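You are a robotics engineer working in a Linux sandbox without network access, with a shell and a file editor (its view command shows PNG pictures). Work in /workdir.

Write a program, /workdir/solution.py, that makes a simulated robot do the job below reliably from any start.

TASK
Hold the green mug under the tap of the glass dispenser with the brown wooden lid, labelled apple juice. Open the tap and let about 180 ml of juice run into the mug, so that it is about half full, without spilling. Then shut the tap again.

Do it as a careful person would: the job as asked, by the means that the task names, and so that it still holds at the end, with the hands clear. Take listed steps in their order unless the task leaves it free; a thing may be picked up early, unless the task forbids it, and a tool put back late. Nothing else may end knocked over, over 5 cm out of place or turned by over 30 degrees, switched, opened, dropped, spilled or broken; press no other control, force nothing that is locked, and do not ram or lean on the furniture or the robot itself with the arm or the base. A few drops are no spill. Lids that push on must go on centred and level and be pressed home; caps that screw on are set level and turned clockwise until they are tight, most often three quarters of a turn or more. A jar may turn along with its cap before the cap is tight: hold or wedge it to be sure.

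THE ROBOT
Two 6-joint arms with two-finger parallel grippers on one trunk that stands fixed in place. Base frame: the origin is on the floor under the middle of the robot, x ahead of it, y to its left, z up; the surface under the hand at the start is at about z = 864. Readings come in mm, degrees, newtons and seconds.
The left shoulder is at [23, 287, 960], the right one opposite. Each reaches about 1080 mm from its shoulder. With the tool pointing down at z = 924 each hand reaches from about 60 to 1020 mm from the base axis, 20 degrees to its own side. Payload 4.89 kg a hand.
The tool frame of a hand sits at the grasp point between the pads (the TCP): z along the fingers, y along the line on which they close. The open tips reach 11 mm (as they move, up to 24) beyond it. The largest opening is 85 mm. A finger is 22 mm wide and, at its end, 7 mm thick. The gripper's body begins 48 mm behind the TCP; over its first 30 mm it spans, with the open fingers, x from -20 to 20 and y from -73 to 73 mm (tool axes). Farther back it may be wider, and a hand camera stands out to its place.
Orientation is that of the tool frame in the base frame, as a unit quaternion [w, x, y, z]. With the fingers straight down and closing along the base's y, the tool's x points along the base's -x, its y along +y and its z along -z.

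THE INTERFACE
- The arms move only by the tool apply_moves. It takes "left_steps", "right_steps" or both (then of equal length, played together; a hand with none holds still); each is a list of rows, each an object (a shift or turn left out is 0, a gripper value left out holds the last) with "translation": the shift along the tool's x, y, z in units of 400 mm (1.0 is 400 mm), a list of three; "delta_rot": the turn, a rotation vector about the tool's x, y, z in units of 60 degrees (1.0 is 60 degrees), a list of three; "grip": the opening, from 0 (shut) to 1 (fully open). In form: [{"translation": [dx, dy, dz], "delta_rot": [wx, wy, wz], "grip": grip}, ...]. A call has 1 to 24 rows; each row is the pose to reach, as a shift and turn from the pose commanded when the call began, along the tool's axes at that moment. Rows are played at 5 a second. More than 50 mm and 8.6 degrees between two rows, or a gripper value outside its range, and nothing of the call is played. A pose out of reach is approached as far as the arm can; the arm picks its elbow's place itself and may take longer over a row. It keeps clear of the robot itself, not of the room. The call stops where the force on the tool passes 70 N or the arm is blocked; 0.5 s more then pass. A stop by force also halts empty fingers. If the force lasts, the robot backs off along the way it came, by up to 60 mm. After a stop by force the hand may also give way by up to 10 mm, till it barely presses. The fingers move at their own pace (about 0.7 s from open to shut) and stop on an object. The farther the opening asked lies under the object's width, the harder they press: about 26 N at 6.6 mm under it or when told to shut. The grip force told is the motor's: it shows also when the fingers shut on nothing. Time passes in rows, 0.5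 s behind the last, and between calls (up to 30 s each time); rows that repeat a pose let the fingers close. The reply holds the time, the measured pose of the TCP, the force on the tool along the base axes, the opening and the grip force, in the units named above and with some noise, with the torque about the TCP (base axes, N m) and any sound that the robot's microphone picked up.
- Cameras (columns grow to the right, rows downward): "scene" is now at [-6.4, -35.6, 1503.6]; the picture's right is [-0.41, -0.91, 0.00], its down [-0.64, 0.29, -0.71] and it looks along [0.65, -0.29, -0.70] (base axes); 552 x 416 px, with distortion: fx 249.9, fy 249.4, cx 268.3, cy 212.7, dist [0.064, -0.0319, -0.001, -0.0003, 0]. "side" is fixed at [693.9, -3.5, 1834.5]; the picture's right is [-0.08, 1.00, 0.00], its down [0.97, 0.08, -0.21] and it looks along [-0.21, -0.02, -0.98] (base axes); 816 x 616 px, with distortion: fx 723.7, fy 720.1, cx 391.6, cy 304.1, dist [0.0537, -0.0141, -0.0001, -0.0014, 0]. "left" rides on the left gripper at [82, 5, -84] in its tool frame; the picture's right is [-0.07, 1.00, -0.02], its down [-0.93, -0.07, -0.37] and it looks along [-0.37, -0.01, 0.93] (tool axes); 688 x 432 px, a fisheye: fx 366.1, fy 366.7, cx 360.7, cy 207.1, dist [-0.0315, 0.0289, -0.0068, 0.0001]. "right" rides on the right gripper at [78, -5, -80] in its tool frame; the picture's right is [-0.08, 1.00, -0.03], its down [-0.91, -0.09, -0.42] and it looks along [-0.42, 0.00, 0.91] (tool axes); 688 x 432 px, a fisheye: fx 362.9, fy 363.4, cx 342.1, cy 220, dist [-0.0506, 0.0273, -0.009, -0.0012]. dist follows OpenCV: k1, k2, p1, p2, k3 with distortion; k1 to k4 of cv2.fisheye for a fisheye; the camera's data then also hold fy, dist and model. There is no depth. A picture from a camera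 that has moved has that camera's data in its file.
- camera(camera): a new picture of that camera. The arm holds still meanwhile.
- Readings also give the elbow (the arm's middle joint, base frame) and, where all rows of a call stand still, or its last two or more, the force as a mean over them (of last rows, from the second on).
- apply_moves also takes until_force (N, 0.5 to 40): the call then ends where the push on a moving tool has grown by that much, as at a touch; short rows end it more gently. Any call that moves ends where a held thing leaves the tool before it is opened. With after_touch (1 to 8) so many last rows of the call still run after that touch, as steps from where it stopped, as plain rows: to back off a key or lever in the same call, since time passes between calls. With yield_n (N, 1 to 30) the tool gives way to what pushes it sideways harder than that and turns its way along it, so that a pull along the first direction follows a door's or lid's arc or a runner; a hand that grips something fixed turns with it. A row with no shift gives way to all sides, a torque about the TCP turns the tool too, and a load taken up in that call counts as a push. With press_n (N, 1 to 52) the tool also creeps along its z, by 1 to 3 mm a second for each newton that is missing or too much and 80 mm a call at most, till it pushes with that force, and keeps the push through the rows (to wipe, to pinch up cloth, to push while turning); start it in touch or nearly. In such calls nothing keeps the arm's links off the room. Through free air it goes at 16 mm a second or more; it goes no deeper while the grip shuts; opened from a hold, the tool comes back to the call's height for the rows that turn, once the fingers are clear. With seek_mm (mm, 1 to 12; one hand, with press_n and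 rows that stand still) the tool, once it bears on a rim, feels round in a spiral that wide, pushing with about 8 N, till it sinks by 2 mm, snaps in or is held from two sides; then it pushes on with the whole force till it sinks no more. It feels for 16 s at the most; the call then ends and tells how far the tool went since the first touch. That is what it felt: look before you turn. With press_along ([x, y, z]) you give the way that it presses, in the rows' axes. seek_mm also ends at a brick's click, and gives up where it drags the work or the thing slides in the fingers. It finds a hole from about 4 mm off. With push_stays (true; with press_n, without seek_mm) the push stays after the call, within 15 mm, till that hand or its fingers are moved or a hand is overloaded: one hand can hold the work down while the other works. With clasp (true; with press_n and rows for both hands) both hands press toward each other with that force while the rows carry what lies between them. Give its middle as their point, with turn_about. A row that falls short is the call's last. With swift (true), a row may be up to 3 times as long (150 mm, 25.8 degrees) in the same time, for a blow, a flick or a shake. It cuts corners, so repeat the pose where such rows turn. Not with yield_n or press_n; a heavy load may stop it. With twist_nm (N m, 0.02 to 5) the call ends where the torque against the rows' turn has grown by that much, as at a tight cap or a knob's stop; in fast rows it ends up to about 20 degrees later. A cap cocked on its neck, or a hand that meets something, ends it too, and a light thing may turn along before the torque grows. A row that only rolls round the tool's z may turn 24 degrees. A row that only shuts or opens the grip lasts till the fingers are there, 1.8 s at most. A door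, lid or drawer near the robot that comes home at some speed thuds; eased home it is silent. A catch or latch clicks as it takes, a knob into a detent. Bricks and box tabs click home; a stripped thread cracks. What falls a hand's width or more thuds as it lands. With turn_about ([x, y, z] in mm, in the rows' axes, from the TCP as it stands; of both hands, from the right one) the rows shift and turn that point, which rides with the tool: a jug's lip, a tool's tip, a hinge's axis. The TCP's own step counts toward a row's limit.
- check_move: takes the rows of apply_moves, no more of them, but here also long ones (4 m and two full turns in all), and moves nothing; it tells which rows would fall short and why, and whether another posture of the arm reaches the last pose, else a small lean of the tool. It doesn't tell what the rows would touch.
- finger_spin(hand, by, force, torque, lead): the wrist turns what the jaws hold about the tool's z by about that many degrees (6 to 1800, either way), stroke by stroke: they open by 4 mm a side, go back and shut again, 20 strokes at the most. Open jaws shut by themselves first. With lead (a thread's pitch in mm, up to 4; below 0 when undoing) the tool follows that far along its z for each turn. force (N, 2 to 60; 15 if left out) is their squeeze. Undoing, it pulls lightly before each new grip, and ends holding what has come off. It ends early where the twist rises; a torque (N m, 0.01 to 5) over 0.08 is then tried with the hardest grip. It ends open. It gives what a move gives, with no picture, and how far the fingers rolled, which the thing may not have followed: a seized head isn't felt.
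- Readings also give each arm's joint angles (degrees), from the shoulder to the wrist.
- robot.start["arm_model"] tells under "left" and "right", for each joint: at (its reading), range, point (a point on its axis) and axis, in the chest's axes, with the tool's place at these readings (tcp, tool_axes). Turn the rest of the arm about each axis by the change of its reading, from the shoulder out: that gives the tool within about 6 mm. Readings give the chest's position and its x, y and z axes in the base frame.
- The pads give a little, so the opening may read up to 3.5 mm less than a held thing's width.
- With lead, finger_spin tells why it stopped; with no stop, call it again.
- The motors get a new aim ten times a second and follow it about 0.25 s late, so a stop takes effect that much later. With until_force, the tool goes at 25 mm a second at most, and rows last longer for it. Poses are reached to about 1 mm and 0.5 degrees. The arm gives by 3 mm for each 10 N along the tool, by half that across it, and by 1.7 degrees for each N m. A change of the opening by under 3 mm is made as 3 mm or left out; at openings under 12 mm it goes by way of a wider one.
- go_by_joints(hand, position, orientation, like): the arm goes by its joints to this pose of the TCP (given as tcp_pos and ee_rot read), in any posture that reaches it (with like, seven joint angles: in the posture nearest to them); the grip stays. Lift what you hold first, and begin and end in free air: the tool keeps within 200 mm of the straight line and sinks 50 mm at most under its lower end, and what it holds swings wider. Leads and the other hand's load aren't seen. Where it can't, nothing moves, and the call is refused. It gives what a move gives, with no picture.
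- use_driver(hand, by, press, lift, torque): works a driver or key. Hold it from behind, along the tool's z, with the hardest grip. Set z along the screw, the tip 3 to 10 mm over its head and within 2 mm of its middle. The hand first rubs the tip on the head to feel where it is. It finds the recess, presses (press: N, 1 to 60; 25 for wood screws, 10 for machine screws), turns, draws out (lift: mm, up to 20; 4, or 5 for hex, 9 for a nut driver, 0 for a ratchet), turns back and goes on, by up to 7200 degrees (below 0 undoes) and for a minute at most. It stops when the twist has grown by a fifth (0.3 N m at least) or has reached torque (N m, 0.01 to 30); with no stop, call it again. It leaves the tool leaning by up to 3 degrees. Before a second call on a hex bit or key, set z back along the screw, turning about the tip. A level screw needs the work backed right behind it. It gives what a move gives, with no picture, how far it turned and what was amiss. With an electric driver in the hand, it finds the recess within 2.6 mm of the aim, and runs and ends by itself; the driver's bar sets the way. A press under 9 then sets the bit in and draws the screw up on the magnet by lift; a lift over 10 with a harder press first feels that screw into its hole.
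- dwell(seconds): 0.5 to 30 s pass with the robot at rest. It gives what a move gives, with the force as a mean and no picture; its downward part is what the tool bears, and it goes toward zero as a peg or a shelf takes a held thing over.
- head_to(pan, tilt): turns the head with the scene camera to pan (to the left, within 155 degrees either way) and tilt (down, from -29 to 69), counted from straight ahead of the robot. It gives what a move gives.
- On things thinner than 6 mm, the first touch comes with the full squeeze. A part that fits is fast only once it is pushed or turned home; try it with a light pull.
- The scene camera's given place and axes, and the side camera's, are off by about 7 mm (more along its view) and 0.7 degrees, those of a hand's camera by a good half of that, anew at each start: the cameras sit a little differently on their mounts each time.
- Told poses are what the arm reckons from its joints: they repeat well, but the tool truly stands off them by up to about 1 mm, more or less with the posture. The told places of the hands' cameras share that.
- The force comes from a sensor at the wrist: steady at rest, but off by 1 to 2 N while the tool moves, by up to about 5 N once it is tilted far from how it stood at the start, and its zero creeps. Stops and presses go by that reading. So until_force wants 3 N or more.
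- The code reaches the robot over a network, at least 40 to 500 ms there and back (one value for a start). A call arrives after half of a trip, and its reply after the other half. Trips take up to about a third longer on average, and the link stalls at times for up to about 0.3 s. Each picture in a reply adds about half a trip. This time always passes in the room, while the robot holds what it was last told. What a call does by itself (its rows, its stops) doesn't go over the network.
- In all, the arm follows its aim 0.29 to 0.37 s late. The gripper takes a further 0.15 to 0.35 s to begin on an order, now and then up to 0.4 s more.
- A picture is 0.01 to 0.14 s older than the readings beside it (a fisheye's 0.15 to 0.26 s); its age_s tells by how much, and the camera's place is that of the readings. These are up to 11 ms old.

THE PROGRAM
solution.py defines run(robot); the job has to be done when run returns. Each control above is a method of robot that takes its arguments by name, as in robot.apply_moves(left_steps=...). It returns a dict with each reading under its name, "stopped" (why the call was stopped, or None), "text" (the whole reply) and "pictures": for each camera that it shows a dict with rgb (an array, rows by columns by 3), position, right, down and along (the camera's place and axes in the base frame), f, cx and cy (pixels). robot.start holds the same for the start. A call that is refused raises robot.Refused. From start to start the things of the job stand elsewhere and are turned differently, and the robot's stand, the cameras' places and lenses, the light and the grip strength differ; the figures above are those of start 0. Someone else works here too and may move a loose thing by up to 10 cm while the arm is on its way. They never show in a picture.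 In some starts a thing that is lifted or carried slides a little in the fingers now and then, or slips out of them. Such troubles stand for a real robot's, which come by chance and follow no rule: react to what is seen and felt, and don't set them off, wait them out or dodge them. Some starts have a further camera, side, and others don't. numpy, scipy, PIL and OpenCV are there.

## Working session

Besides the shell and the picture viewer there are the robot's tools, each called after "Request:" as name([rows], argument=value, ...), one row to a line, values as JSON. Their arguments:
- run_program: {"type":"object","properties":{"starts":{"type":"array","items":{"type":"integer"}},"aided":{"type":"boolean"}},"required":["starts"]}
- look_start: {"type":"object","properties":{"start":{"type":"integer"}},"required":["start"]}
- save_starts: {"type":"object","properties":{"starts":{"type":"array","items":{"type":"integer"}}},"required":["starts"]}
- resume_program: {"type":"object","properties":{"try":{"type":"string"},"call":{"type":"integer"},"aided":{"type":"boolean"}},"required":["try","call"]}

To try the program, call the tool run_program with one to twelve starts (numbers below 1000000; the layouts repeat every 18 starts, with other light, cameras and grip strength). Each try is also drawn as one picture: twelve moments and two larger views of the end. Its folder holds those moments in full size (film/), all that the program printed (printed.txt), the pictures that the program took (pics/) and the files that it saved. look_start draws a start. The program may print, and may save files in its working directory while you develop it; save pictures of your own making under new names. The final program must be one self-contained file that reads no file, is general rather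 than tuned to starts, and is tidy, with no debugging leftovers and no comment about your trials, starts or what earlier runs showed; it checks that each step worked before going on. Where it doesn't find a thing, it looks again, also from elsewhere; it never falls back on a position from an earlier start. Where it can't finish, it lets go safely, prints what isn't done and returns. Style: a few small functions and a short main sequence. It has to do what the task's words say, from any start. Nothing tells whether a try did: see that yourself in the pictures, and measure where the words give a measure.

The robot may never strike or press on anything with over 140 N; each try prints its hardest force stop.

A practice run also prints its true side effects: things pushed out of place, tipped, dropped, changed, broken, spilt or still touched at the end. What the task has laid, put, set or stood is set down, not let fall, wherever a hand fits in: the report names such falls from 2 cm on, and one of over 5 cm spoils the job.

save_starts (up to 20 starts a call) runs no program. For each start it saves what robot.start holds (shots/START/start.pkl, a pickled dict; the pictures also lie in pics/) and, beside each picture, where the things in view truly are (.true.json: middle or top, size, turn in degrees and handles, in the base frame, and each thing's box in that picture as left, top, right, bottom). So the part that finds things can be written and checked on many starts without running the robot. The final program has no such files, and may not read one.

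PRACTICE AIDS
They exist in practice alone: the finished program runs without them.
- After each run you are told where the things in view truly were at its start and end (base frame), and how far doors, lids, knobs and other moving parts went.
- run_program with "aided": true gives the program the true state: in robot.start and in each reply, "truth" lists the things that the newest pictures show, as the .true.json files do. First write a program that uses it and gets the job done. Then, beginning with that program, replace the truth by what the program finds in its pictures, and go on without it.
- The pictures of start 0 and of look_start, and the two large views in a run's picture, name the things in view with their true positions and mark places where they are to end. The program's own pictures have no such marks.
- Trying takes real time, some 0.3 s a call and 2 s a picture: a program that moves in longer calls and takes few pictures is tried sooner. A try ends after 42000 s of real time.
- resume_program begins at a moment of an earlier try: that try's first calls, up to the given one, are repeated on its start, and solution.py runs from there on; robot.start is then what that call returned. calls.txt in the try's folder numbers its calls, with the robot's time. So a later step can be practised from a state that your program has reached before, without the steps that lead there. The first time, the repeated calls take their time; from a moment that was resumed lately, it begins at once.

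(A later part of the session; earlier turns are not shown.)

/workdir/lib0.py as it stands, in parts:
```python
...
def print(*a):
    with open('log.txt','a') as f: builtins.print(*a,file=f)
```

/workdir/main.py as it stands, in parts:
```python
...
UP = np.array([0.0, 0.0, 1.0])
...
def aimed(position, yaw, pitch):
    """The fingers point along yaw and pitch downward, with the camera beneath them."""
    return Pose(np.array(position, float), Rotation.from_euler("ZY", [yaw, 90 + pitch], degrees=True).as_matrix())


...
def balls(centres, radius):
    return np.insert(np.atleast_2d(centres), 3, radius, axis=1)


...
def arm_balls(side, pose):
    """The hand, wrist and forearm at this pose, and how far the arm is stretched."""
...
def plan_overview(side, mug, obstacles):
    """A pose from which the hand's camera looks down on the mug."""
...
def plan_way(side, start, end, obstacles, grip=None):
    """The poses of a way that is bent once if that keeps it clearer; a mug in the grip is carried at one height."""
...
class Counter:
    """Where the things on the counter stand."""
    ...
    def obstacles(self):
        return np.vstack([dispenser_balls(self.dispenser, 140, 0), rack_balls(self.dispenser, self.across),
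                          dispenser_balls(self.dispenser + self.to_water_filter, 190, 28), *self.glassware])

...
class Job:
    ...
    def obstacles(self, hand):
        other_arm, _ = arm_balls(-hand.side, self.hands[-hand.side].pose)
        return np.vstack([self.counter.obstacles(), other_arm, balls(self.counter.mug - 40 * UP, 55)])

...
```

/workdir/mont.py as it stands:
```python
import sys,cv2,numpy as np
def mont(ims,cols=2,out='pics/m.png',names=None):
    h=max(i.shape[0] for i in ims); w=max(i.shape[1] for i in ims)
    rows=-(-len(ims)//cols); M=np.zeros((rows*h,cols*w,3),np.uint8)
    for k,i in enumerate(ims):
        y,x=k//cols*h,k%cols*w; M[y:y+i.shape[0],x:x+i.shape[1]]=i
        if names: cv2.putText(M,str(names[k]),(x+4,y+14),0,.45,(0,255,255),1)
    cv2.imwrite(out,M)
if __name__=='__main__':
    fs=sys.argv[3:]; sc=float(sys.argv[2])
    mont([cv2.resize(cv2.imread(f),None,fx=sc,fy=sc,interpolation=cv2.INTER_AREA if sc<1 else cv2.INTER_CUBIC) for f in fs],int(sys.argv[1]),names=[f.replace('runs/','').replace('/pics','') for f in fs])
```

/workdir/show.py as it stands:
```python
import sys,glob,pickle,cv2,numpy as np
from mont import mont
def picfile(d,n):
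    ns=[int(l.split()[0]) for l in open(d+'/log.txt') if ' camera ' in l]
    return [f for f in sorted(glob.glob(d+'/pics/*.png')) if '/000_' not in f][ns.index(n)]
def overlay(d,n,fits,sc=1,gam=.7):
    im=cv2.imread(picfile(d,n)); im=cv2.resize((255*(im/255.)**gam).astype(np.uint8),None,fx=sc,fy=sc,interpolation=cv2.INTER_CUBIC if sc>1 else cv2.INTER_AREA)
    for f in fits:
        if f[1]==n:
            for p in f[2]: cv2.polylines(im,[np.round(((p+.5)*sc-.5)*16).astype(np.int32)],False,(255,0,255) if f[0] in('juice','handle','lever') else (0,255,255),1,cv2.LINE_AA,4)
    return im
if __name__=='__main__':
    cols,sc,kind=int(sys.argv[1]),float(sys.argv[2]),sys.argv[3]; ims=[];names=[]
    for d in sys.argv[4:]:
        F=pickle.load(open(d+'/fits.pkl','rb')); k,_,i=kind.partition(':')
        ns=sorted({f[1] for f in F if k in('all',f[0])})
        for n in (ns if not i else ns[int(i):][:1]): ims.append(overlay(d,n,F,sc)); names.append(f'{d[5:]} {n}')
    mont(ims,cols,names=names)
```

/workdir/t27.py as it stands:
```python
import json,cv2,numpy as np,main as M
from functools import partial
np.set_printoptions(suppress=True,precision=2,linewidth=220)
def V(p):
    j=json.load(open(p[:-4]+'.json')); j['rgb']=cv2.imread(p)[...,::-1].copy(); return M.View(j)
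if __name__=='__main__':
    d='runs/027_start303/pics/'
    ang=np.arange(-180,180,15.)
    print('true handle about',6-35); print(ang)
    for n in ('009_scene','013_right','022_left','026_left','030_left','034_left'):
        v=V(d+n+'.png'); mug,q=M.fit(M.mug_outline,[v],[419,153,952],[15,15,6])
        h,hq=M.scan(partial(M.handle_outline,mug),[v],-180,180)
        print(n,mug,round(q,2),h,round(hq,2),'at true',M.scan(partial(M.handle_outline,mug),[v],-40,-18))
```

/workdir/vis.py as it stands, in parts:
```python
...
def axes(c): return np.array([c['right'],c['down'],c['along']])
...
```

View /workdir/runs/035_start411/film.png

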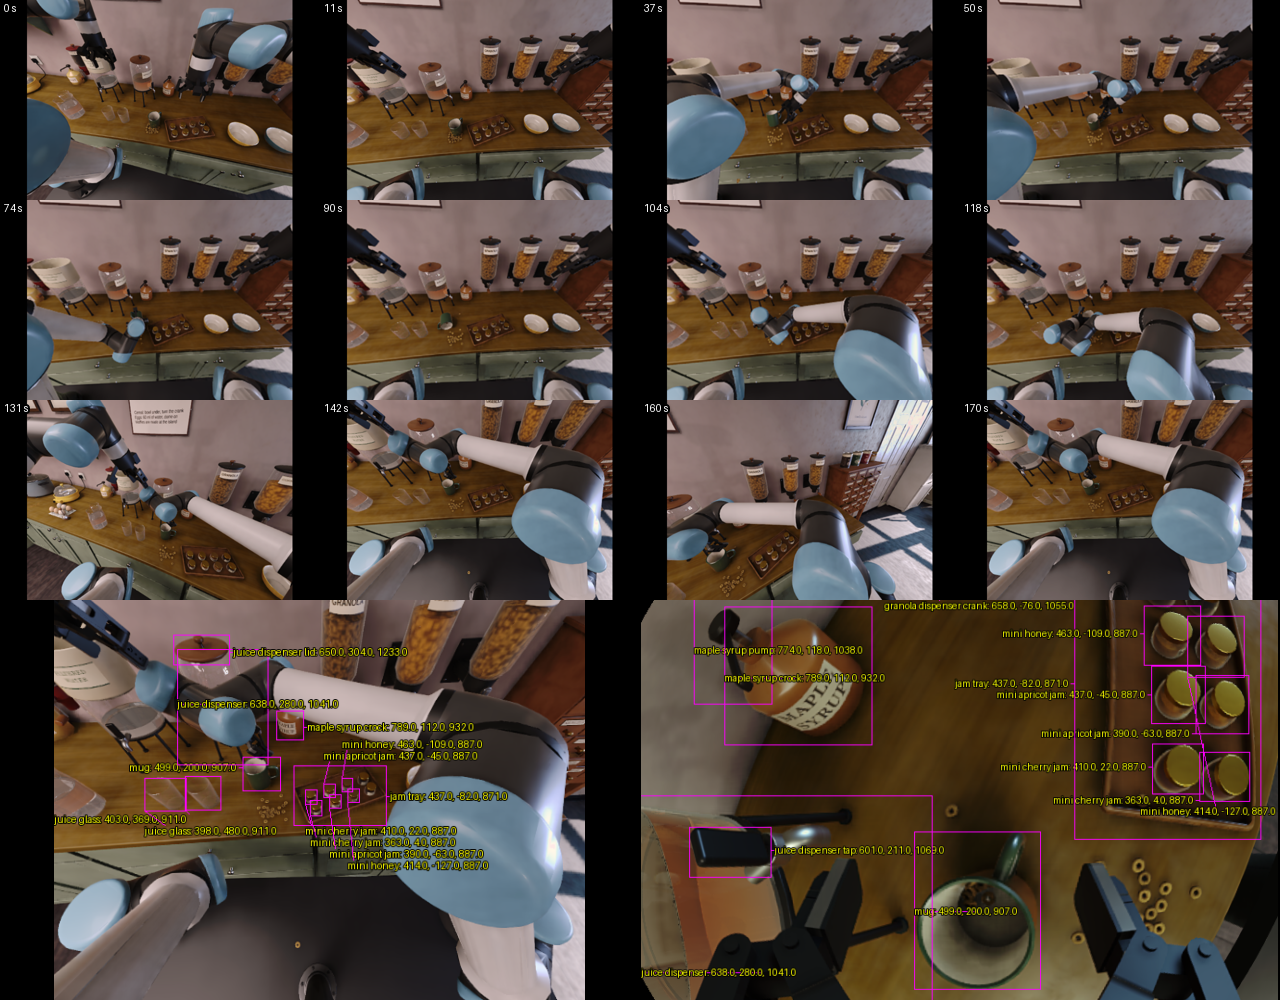

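```bash
cd /workdir && cat > t43.py <<'E'
from t27 import *
from main import *
from show import picfile
C=Counter(V('runs/035_start411/pics/009_scene.png')); C.dispenser=np.array([650.5,303.6,1046,61.9]); C.mug=np.array([494.6,210.9,951.4])
park=lambda s:aimed([380,320*s,1320],-20*s,62)
other=arm_balls(1,park(1))[0]
ob=np.vstack([C.obstacles(),other,balls(C.mug-40*UP,55)])
gap=lambda a,b:round((cdist(a[:,:3],b[:,:3])-a[:,3:]-b[:,3]).min())
start=aimed([431,233.5,973],160,150)
ov=plan_overview(-1,C.mug+25*UP,ob); print(ov.position,ov.axes[:,2],ov.yaw)
for end in (ov,park(-1)):
  for p in plan_way(-1,start,end,ob): a=arm_balls(-1,p)[0]; print(p.position,p.axes[:,2],gap(a,other),gap(a,C.obstacles()))
  print()
E
python3 t43.py
```

```text
[ 476.34  184.39 1184.56] [ 0.05  0.07 -1.  ] 55.438707132843696
[441.98 222.27 987.1 ] [ 0.77 -0.34 -0.55] 163 49
[ 452.96  211.04 1001.21] [ 0.71 -0.37 -0.6 ] 129 74
[ 463.93  199.81 1015.31] [ 0.66 -0.39 -0.64] 95 79
[ 474.91  188.59 1029.42] [ 0.6  -0.4  -0.69] 62 65
[ 485.89  177.36 1043.52] [ 0.53 -0.41 -0.74] 31 50
[ 496.87  166.13 1057.62] [ 0.47 -0.4  -0.79] 9 40
[ 507.84  154.9  1071.73] [ 0.41 -0.38 -0.83] 6 40
[ 518.82  143.67 1085.83] [ 0.35 -0.35 -0.87] 23 46
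[ 512.75  149.49 1099.93] [ 0.29 -0.31 -0.91] 28 53
[ 506.68  155.31 1114.04] [ 0.23 -0.26 -0.94] 39 62
[ 500.62  161.12 1128.14] [ 0.18 -0.21 -0.96] 54 72
[ 494.55  166.94 1142.25] [ 0.14 -0.14 -0.98] 69 80
[ 488.48  172.76 1156.35] [ 0.1  -0.08 -0.99] 81 89
[ 482.41  178.58 1170.45] [ 0.07 -0.   -1.  ] 87 98
[ 476.34  184.39 1184.56] [ 0.05  0.07 -1.  ] 81 105

[428.68 208.34 988.77] [ 0.79 -0.32 -0.53] 174 60
[ 426.36  183.18 1004.55] [ 0.76 -0.34 -0.55] 152 94
[ 424.05  158.02 1020.32] [ 0.73 -0.35 -0.58] 133 119
[ 421.73  132.86 1036.09] [ 0.7  -0.36 -0.62] 118 124
[ 419.41  107.7  1051.86] [ 0.67 -0.36 -0.65] 108 136
[ 417.09   82.55 1067.64] [ 0.64 -0.36 -0.68] 106 153
[ 414.77   57.39 1083.41] [ 0.61 -0.35 -0.71] 110 174
[ 412.45   32.23 1099.18] [ 0.58 -0.34 -0.74] 120 163
[ 410.14    7.07 1114.95] [ 0.55 -0.32 -0.77] 138 153
[ 407.82  -18.09 1130.73] [ 0.53 -0.3  -0.79] 161 148
[ 405.5   -43.25 1146.5 ] [ 0.5  -0.28 -0.82] 188 148
[ 403.18  -68.41 1162.27] [ 0.48 -0.25 -0.84] 218 153
[ 400.86  -93.57 1178.05] [ 0.46 -0.21 -0.86] 251 161
[ 398.55 -118.73 1193.82] [ 0.45 -0.17 -0.88] 286 174
[ 396.23 -143.89 1209.59] [ 0.43 -0.14 -0.89] 322 180
[ 393.91 -169.05 1225.36] [ 0.42 -0.09 -0.9 ] 359 184
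[ 391.59 -194.2  1241.14] [ 0.42 -0.05 -0.91] 396 191
[ 389.27 -219.36 1256.91] [ 0.42 -0.01 -0.91] 417 202
[ 386.95 -244.52 1272.68] [ 0.42  0.04 -0.91] 439 216
[ 384.64 -269.68 1288.45] [ 0.42  0.08 -0.9 ] 463 231
[ 382.32 -294.84 1304.23] [ 0.43  0.12 -0.9 ] 488 249
[ 380. -320. 1320.] [ 0.44  0.16 -0.88] 514 268
```

```bash
cd /workdir && wc -l main.py && sed -n 1,430p main.py
```

```text
841 main.py
"""Half fill the green mug at the apple juice dispenser: one hand holds the mug, the other works the tap.

Lengths are in mm, angles in degrees. The mug is told by the middle of its rim, the dispenser by
[x, y, z, yaw]: its axis at the height of the lever's pivot, and the way one faces to look at its tap.
"""
import time
from functools import partial
from itertools import product
from typing import NamedTuple

import cv2
import numpy as np
from scipy.optimize import differential_evolution
from scipy.spatial.distance import cdist
from scipy.spatial.transform import Rotation

UP = np.array([0.0, 0.0, 1.0])
LEFT, RIGHT = 1, -1
SHOULDERS = {LEFT: np.array([60, 420, 960]), RIGHT: np.array([60, -420, 960])}
COUNTER_HEIGHT = 864
MUG_RADIUS, MUG_BORE, MUG_HEIGHT, MUG_DEPTH = 41, 37, 91, 83.5
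HANDLE = [(46, 17), (59, 18), (71, 29), (70, 62), (60, 72)]  # out from the mug's axis and down from its rim
PIVOT_OUT, PIVOT_HEIGHT, SPOUT_OUT, LID_UP = 105, 185, 121, 182
GLASS, JUG = (30, 100), (46, 171)  # radius and height
GRASP_PITCH, LIFT, PINCH_UP, TAP_ANGLE = 44, 15, 31, 26
FULL_FLOW, TAP_LAG = 7.9, 1.3  # ml a second at that angle, and seconds of it that run while the lever moves
PORTION, TOLERANCE, ML_PER_MM, ML_PER_NEWTON = 180, 15, 4.3, 100

# Tones, as weights on the logarithms of red, green and blue.
DARK, WHITE, GREY = np.array([-1.5, 0, 0]), np.array([0, 0.5, 1]), np.array([-2, 0, 0.7])
GREEN, LIGHT_GREEN = np.array([-3, 3, 0]), np.array([-3, 3.6, 0])
BROWN, PALE = np.array([1.5, 0, -1.5]), np.array([-2, 0, 4])

# Balls [x, y, z, radius] that cover a hand, in its tool frame.
HAND = np.array([[0, 47, 0, 14], [0, -47, 0, 14], [0, 55, -28, 16], [0, -55, -28, 16], [0, 52, -62, 24],
                 [0, -52, -62, 24], [0, 0, -72, 26], [0, 0, -115, 48], [0, 0, -180, 45], [87, 0, -93, 24],
                 [-36, 0, -100, 22]])


class Trouble(Exception):
    """A step did not work."""


# ---------------------------------------------------------------- geometry

def heading(yaw):
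    yaw = np.radians(yaw)
    return np.stack([np.cos(yaw), np.sin(yaw), 0 * yaw], -1)


def bearing(vector):
    return np.degrees(np.arctan2(vector[..., 1], vector[..., 0]))


def wrapped(angle):
    return (angle + 180) % 360 - 180


def norm(vector):
    return np.linalg.norm(vector, axis=-1)


def line(a, b, pieces=8):
    return a + (b - a) * np.linspace(0, 1, pieces + 1)[:, None]


def arc(centre, radius, middle=0, half=180, pieces=24):
    return centre + radius * heading(middle + np.linspace(-half, half, pieces + 1))


def grid(centre, reaches, step):
    """The points of a level patch that reaches so far from its centre along x and y."""
    return centre + np.stack(np.meshgrid(*(np.arange(-far, far, step) for far in reaches), 0.0), -1).reshape(-1, 3)


def on_dispenser(dispenser, out, up=0, around=0):
    """The point that lies so far from the dispenser's axis, above the pivot and round from the tap."""
    return dispenser[..., :3] - out * heading(dispenser[..., 3] + around) + up * UP


def legs(dispenser):
    return [(on_dispenser(dispenser, 88, -175, around), on_dispenser(dispenser, 72, -45, around))
            for around in (45, -45, 120, -120)]


class Pose(NamedTuple):
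    position: np.ndarray
    axes: np.ndarray

    @property
    def yaw(self):
        return bearing(self.axes[:, 2])

    def shifted(self, shift):
        return Pose(self.position + shift, self.axes)

    def backed(self, distance):
        return self.shifted(-distance * self.axes[:, 2])

    def turned(self, centre, turn):
        turn = Rotation.from_rotvec(turn, degrees=True).as_matrix()
        return Pose(centre + turn @ (self.position - centre), turn @ self.axes)


def aimed(position, yaw, pitch):
    """The fingers point along yaw and pitch downward, with the camera beneath them."""
    return Pose(np.array(position, float), Rotation.from_euler("ZY", [yaw, 90 + pitch], degrees=True).as_matrix())


def between(start, end, step=35):
    shift, turn = end.position - start.position, Rotation.from_matrix(end.axes @ start.axes.T).as_rotvec(degrees=True)
    count = int(max(norm(shift) / step, norm(turn) / 8)) + 1
    return [start.turned(start.position, turn * k / count).shifted(shift * k / count) for k in range(1, count + 1)]


def on_lever(dispenser, askew, pitch, angle=0):
    """The pose that pinches the lever by its sides when it is pulled forward by angle."""
    pinch = aimed(on_dispenser(dispenser, PIVOT_OUT, PINCH_UP), dispenser[3] + askew, pitch).backed(10)
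    return pinch.turned(on_dispenser(dispenser, PIVOT_OUT), angle * heading(dispenser[3] - 90))


def before_lever(dispenser, askew, pitch):
    """The pose near that pinch from which the camera sees the lever and down into the mug."""
    pose = on_lever(dispenser, askew, pitch + 5).backed(62)
    return pose.shifted(14 * pose.axes[:, 0])


class Grip(NamedTuple):
    """A way to hold the mug."""
    out: float  # from the TCP to the mug's axis
    depth: float  # of the TCP under the rim
    width: float  # of what lies between the pads
    handle_angles: tuple  # from the handle round to the fingers

    def on(self, mug, yaw):
        return aimed(mug - self.out * heading(yaw) - self.depth * UP, yaw, GRASP_PITCH)

    def mug(self, pose):
        return pose.position + self.out * heading(pose.yaw) + self.depth * UP

    def holds(self, opening):
        return abs(opening - self.width) < 4

    def under_spout(self, dispenser, askew, short):
        """The pose that holds the mug under the spout, with its middle short of the stream by so much."""
        stream, yaw = on_dispenser(dispenser, SPOUT_OUT, MUG_HEIGHT + LIFT - PIVOT_HEIGHT), dispenser[3] + askew
        return self.on(stream - short * heading(yaw), yaw)


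BY_BODY = Grip(0, 21, 81, (*range(-45, 46, 5), *range(135, 226, 5)))
BY_HANDLE = Grip(74, 38, 11, (180,))


# ---------------------------------------------------------------- seeing

class View:
    """A picture with its camera, in the base frame or in the frame given by origin and axes."""

    def __init__(self, picture, origin=0, axes=np.eye(3)):
        self.picture = picture
        self.eye = (np.array(picture["position"]) - origin) @ axes
        self.axes = np.array([picture["right"], picture["down"], picture["along"]]) @ axes
        self.tones = np.log(cv2.GaussianBlur(picture["rgb"].astype(np.float32), (0, 0), 0.7) + 8)

    def pixels(self, points):
        x, y, z = np.moveaxis((points - self.eye) @ self.axes.T, -1, 0)
        lens, off_axis = self.picture, np.hypot(x, y) + 1e-9
        angle, terms = np.minimum(np.arctan2(off_axis, z), 1.3), lens["dist"]
        if lens["model"] != "fisheye":
            angle, terms = np.minimum(np.tan(angle), 1.7), terms[:2]
        scale = angle * np.polyval([*terms[::-1], 1], angle ** 2) / off_axis
        return np.stack([lens["cx"] + lens["f"] * x * scale, lens["cy"] + lens["fy"] * y * scale], -1)

    def at(self, pixels):
        """Log colours at these pixels, NaN outside the picture."""
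        return cv2.remap(self.tones, pixels.astype(np.float32), None, cv2.INTER_LINEAR, borderValue=[np.nan] * 3)

    def contrast(self, curve, tone, width):
        """For each piece of a curve, from -1 to 1: how much more of the tone lies within width on its left."""
        pixels = self.pixels(curve)
        middle, left = (pixels[:, 1:] + pixels[:, :-1]) / 2, np.diff(pixels, axis=1)[..., ::-1] * [1, -1]
        left /= norm(left)[..., None] + 1e-9
        width = width * self.picture["f"] / norm(curve[:, :1] - self.eye)[..., None]
        steps = [self.at(middle + left * np.minimum(gap, width)) - self.at(middle - left * gap)
                 for gap in (1.2, 1.5 + 0.3 * width, 1.5 + width)]
        return np.nan_to_num(np.tanh(np.array(steps) @ tone)).mean(0)


def match(outline, views, candidates):
    """How well the outline of each candidate lies on edges in the views, from -1 to 1."""
    candidates = np.atleast_2d(candidates)[:, None]
    return np.hstack([view.contrast(*edge) for view in views for edge in outline(candidates, view.eye)]).mean(1)


def fit(outline, views, guess, spread):
    """The values within guess +- spread whose outline matches the views best, and that match."""
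    bounds = np.stack([np.subtract(guess, spread), np.add(guess, spread)], 1)
    best = differential_evolution(lambda values: -match(outline, views, values.T), bounds, x0=guess, seed=0,
                                  strategy="rand1bin", popsize=25, maxiter=200, tol=0.003, recombination=0.9,
                                  polish=False, vectorized=True, updating="deferred")
    return best.x, -best.fun


def scan(outline, views, low, high):
    """The single value from low to high whose outline matches the views best, and that match."""
    values = np.linspace(low, high, 721)
    matches = match(outline, views, values[:, None])
    return values[matches.argmax()], matches.max()


def likely_places(outline, view, places, count=4):
    """Those of the places that match an outline best."""
    matches = match(outline, [view], places)
    for _ in range(count):
        place = places[matches.argmax()]
        matches[norm(places - place) < 80] = -1
        yield place


def search(outline, view, places, spread):
    """The best few fits of an outline near these places, as (place, match), the best first."""
    return sorted((fit(outline, [view], place, spread) for place in likely_places(outline, view, places)),
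                  key=lambda found: -found[1])


def greenness(view, mug):
    """From -1 to 1: how green the near side of a mug at this place looks."""
    side = arc(mug - 35 * UP, MUG_RADIUS, bearing(view.eye - mug), 40, 8)
    return np.tanh(np.median(np.nan_to_num(view.at(view.pixels(side[None])) @ GREEN)))


def flanks(foot, top, radius, eye, pieces=8):
    """The two sides of a rod as seen from eye."""
    side = np.cross(top - foot, eye - foot)
    distance = (norm(side) / norm(top - foot))[..., None]
    side = side / norm(side)[..., None] * radius / np.sqrt(np.maximum(1 - (radius / distance) ** 2, 0.3))
    return [line(foot + side, top + side, pieces), line(top - side, foot - side, pieces)]


def finger_outline(shift, eye):
    """The open pads in the tool frame, for a camera that sits off its told place by shift."""
    pad = np.array([[-11, 42.5, -12], [-11, 42.5, 10], [11, 42.5, 10], [11, 49.5, 10], [11, 49.5, 2]])
    return [(line(a, b, int(norm(b - a) / 3)) - shift, GREY, 5)
            for corners in (pad[::-1], pad * [1, -1, 1]) for a, b in zip(corners, corners[1:])]


def rim_outline(mug, eye):
    far_side = bearing(mug - eye)
    return [(arc(mug - UP, MUG_BORE + 1, far_side, 130, 20), WHITE, 8),
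            (arc(mug, MUG_RADIUS + 0.4, far_side, 100, 16), GREEN, 2)]


def mug_outline(mug, eye):
    sides = flanks(mug - 75 * UP, mug - 5 * UP, MUG_RADIUS, eye, 8)
    return rim_outline(mug, eye) + [(side, (GREEN + DARK) / 2, 15) for side in sides]


def fallen_outline(fallen, eye):
    """A mug on its side, told by [x, y, z, yaw]: its middle and the way its mouth faces."""
    middle, mouth = fallen[..., :3], heading(fallen[..., 3])
    edges = flanks(middle - 42 * mouth, middle + 42 * mouth, MUG_RADIUS, eye, 14)
    for outward in (mouth, -mouth):
        end, right = middle + MUG_HEIGHT / 2 * outward, np.cross(outward, eye - middle)
        right /= norm(right)[..., None]
        bulge = np.cross(outward, right) * np.sign(((eye - end) * outward).sum(-1, keepdims=True))
        edges.append(end + arc(0, MUG_RADIUS - 1, 90, 70, 14) @ np.hstack([right, bulge, outward]))
    return [(edge, GREEN, 5) for edge in edges]


def mouth_outline(fallen, _):
    mouth, left = heading(fallen[..., 3]), heading(fallen[..., 3] + 90)
    bore = arc(MUG_HEIGHT / 2 * UP, MUG_BORE + 1) @ np.hstack([left, np.cross(mouth, left), mouth])
    return [(fallen[..., :3] + bore, WHITE, 4)]


def handle_outline(mug, yaw, eye):
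    bow = [mug + out * heading(yaw[..., 0]) - down * UP for out, down in HANDLE]
    return [(side, LIGHT_GREEN, 5) for a, b in zip(bow, bow[1:]) for side in flanks(a, b, 5, eye, 4)]


def juice_outline(mug, depth, eye):
    return [(arc(mug - depth * UP, MUG_BORE + 0.3, bearing(mug - eye), 45, 24), -3 * WHITE, 0.5)]


def glass_outline(radius, height, foot, eye):
    top = foot + height * UP
    ends = [arc(top, radius + 2, bearing(top - eye), 80, 8), arc(foot, radius - 2, bearing(eye - foot), 80, 8)]
    return [(curve, PALE, 5) for curve in ends + flanks(foot, top, radius, eye, 6)]


def lid_outline(middle, eye):
    return [(arc(middle, 66), BROWN, 15)]


def lever_outline(dispenser, angle, eye):
    foot, top = on_dispenser(dispenser, PIVOT_OUT, 3), on_dispenser(dispenser, PIVOT_OUT + 44 * np.radians(angle), 46)
    askew = np.radians(bearing(foot - eye) - dispenser[..., 3])[..., None]
    right, left = flanks(foot, top, 2 + 6.2 * abs(np.cos(askew)) + 1.7 * abs(np.sin(askew)), eye, 16)
    return [(right, DARK, 6), (left, DARK, 6), (line(right[:, -1:], left[:, :1]), DARK, 6)]


def stand_outline(dispenser, eye):
    axis = dispenser[..., :3]
    ring = [arc(axis - 34 * UP, 70, bearing(eye - axis), -60, 16), arc(axis - 42 * UP, 74, bearing(eye - axis), 60, 16)]
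    rods = [side for leg in legs(dispenser) for side in flanks(*leg, 4, eye, 6)]
    return [(curve, DARK, 4) for curve in ring + rods] + lever_outline(dispenser, 0, eye)


def dispenser_outline(dispenser, eye):
    axis = dispenser[..., :3]
    label = arc(axis + 75 * UP, 75, dispenser[..., 3] + 180, 42, 8)
    label = np.hstack([label, label[:, -1:] + 25 * UP, label[:, ::-1] + 50 * UP, label[:, :1] + 25 * UP, label[:, :1]])
    return stand_outline(dispenser, eye) + lid_outline(axis + LID_UP * UP, eye) + [(label, 2 * WHITE, 12)]


def edge_outline(height, edge, eye):
    """The counter's front edge, given the way that leads across it and its distance from the robot."""
    middle, along = edge[..., 1:] * heading(edge[..., 0]) + height * UP, 700 * heading(edge[..., 0] - 90)
    return [(line(middle - along, middle + along, 40), -GREEN, 40)]


# ---------------------------------------------------------------- planning

def balls(centres, radius):
    return np.insert(np.atleast_2d(centres), 3, radius, axis=1)


def cheapest(plans):
    return min(plans, key=lambda plan: plan[0])


def crowding(some, others):
    """About 1 for each of some balls that touches another, fading with the gap."""
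    gaps = cdist(some[:, :3], others[:, :3]) - some[:, 3:] - others[:, 3]
    return np.exp(-gaps.min(1) / 8).sum()


def dispenser_balls(dispenser, height, margin):
    axis, tap = dispenser[:3], line(on_dispenser(dispenser, SPOUT_OUT, -28), on_dispenser(dispenser, PIVOT_OUT, 35), 3)
    return np.vstack([balls(line(axis, axis + height * UP, 3), 80 + margin), balls(tap, 11 + margin),
                      *[balls(line(*leg, 6), 7 + margin) for leg in legs(dispenser)]])


def rack_balls(dispenser, across):
    """The room taken by the cereal rack on the wall beside the dispenser."""
    return balls([dispenser[:3] + 50 * heading(across) + right * heading(across - 90) + up * UP
                  for right, up in product((350, 520), (0, 130))], 115)


def arm_balls(side, pose):
    """The hand, wrist and forearm at this pose, and how far the arm is stretched."""
    shoulder, wrist = SHOULDERS[side], pose.backed(242).position
    splay = side * np.degrees(np.arcsin(min(1, 134 / norm((wrist - shoulder)[:2]))))
    hinge = heading(bearing(wrist - shoulder) + splay + 90)
    link = np.cross(hinge, pose.axes[:, 2])
    knee = wrist + 100 * link / norm(link)
    span = knee + 134 * side * hinge - shoulder
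    elbow = shoulder + span / 2 + np.cross(span, hinge) * np.sqrt(max(0, (408 / norm(span)) ** 2 - 0.25))
    hand = balls(pose.position + HAND[:, :3] @ pose.axes.T, HAND[:, 3])
    forearm = balls(line(elbow, shoulder + span, 4)[:-1], 44)
    return np.vstack([hand, balls([wrist, knee, shoulder + span], 52), forearm]), norm(span)


def strain(side, pose, obstacles):
    """Near 0 for a pose that is within easy reach and clear of obstacles, 1 or more at the limit of either."""
    arm, stretch = arm_balls(side, pose)
    return crowding(arm, obstacles) + np.exp((stretch - 812) / 4) + np.exp((230 - stretch) / 20)


def grasp_cost(side, pose, easy_yaw, obstacles):
    coming = sum(strain(side, pose.backed(distance), obstacles) for distance in (0, 40, 80))
    return 2 * coming + (wrapped(pose.yaw - easy_yaw) / 100) ** 2


def grasps(side, grip, mug, handle, easy_yaw, obstacles):
    """The poses that take the mug in this grip, as (cost, pose); it costs more to have a finger near the handle."""
    for angle in grip.handle_angles:
        pose = grip.on(mug, handle + angle)
        yield grasp_cost(side, pose, easy_yaw, obstacles) + (wrapped(2 * angle) / 110) ** 4, pose


def plan_carry(side, grip, goal, mug, handle, obstacles):
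    """The side, grip, grasp and end of the next carry: to the goal, or first to where that grip is easier to take."""
    cost, grasp = cheapest(grasps(side, grip, mug, handle, goal.yaw, obstacles))
    plans = [(cost, (side, grip, grasp, goal))]
    for helper in SHOULDERS if cost > 2 else ():
        takes = [take for take in grasps(helper, BY_BODY, mug, handle, goal.yaw, obstacles) if take[0] < cost - 2]
        for short, misfit in product((0, 60, 120), range(-120, 121, 20)):
            place, yaw = grip.mug(goal) - short * heading(goal.yaw) - LIFT * UP, goal.yaw + misfit
            later = 2 + min(grasp_cost(side, grip.on(place, yaw), goal.yaw, obstacles), 3) + abs(misfit) / 50
            for taking, grasp in sorted(takes, key=lambda take: take[0])[:12]:
                end = BY_BODY.on(place, grasp.yaw - handle + yaw + 180)
                leaving = grasp_cost(helper, end, goal.yaw, obstacles)
                plans.append((taking + leaving + later, (helper, BY_BODY, grasp, end.shifted(LIFT * UP))))
    return cheapest(plans)[1]


def plan_stance(dispenser, mug, handle, obstacles):
    """The sides that hold the mug and work the tap, each with its values for under_spout and on_lever."""
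    holds, pinches = {}, {}
    for side, grip in product(SHOULDERS, (BY_BODY, BY_HANDLE)):
        fetching, _ = cheapest(grasps(side, grip, mug, handle, dispenser[3] - 40 * side, obstacles))
        fetching = min(fetching, 1) + 1.9 * (grip is BY_HANDLE)
        for askew, short in product(range(-70, 71, 10), (10, 18)):
            pose = grip.under_spout(dispenser, askew, short)
            tightness = max(strain(side, pose.backed(distance), obstacles) for distance in (0, 40, 80))
            cost = fetching + tightness + (askew / 150) ** 2 + short / 30
            holds[side, grip, askew, short] = cost, arm_balls(side, pose)[0]
    for side, askew, pitch in product(SHOULDERS, range(-30, 31, 10), range(40, 61, 5)):
        shut, opened = (on_lever(dispenser, askew, pitch, angle) for angle in (0, TAP_ANGLE))
        cost = sum(strain(side, pose, obstacles) for pose in (before_lever(dispenser, askew, pitch), shut, opened))
        pinches[side, askew, pitch] = cost + (askew / 40) ** 2 - pitch / 60, arm_balls(side, opened)[0]

    def cost_together(hold, pinch):
        if hold[0] == pinch[0]:
            return 4.5
        crossed = hold[0] * (hold[2] - pinch[1]) > 0
        return np.inf if crossed else crowding(holds[hold][1], pinches[pinch][1])

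    return cheapest((holds[hold][0] + pinches[pinch][0] + cost_together(hold, pinch), (hold, pinch))
                    for hold, pinch in product(holds, pinches))[1]


def plan_overview(side, mug, obstacles):
    """A pose from which the hand's camera looks down on the mug."""
    plans = []
    for askew, pitch in product(range(-60, 61, 15), (85, 70, 55, 45)):
        pose = aimed(mug - 45 * UP, bearing(mug - SHOULDERS[side]) + askew, pitch).backed(255)
        pose = pose.shifted(10 * pose.axes[:, 0])
        plans.append((10 * strain(side, pose, obstacles) + (askew / 150) ** 2 - pitch / 200, pose))
```

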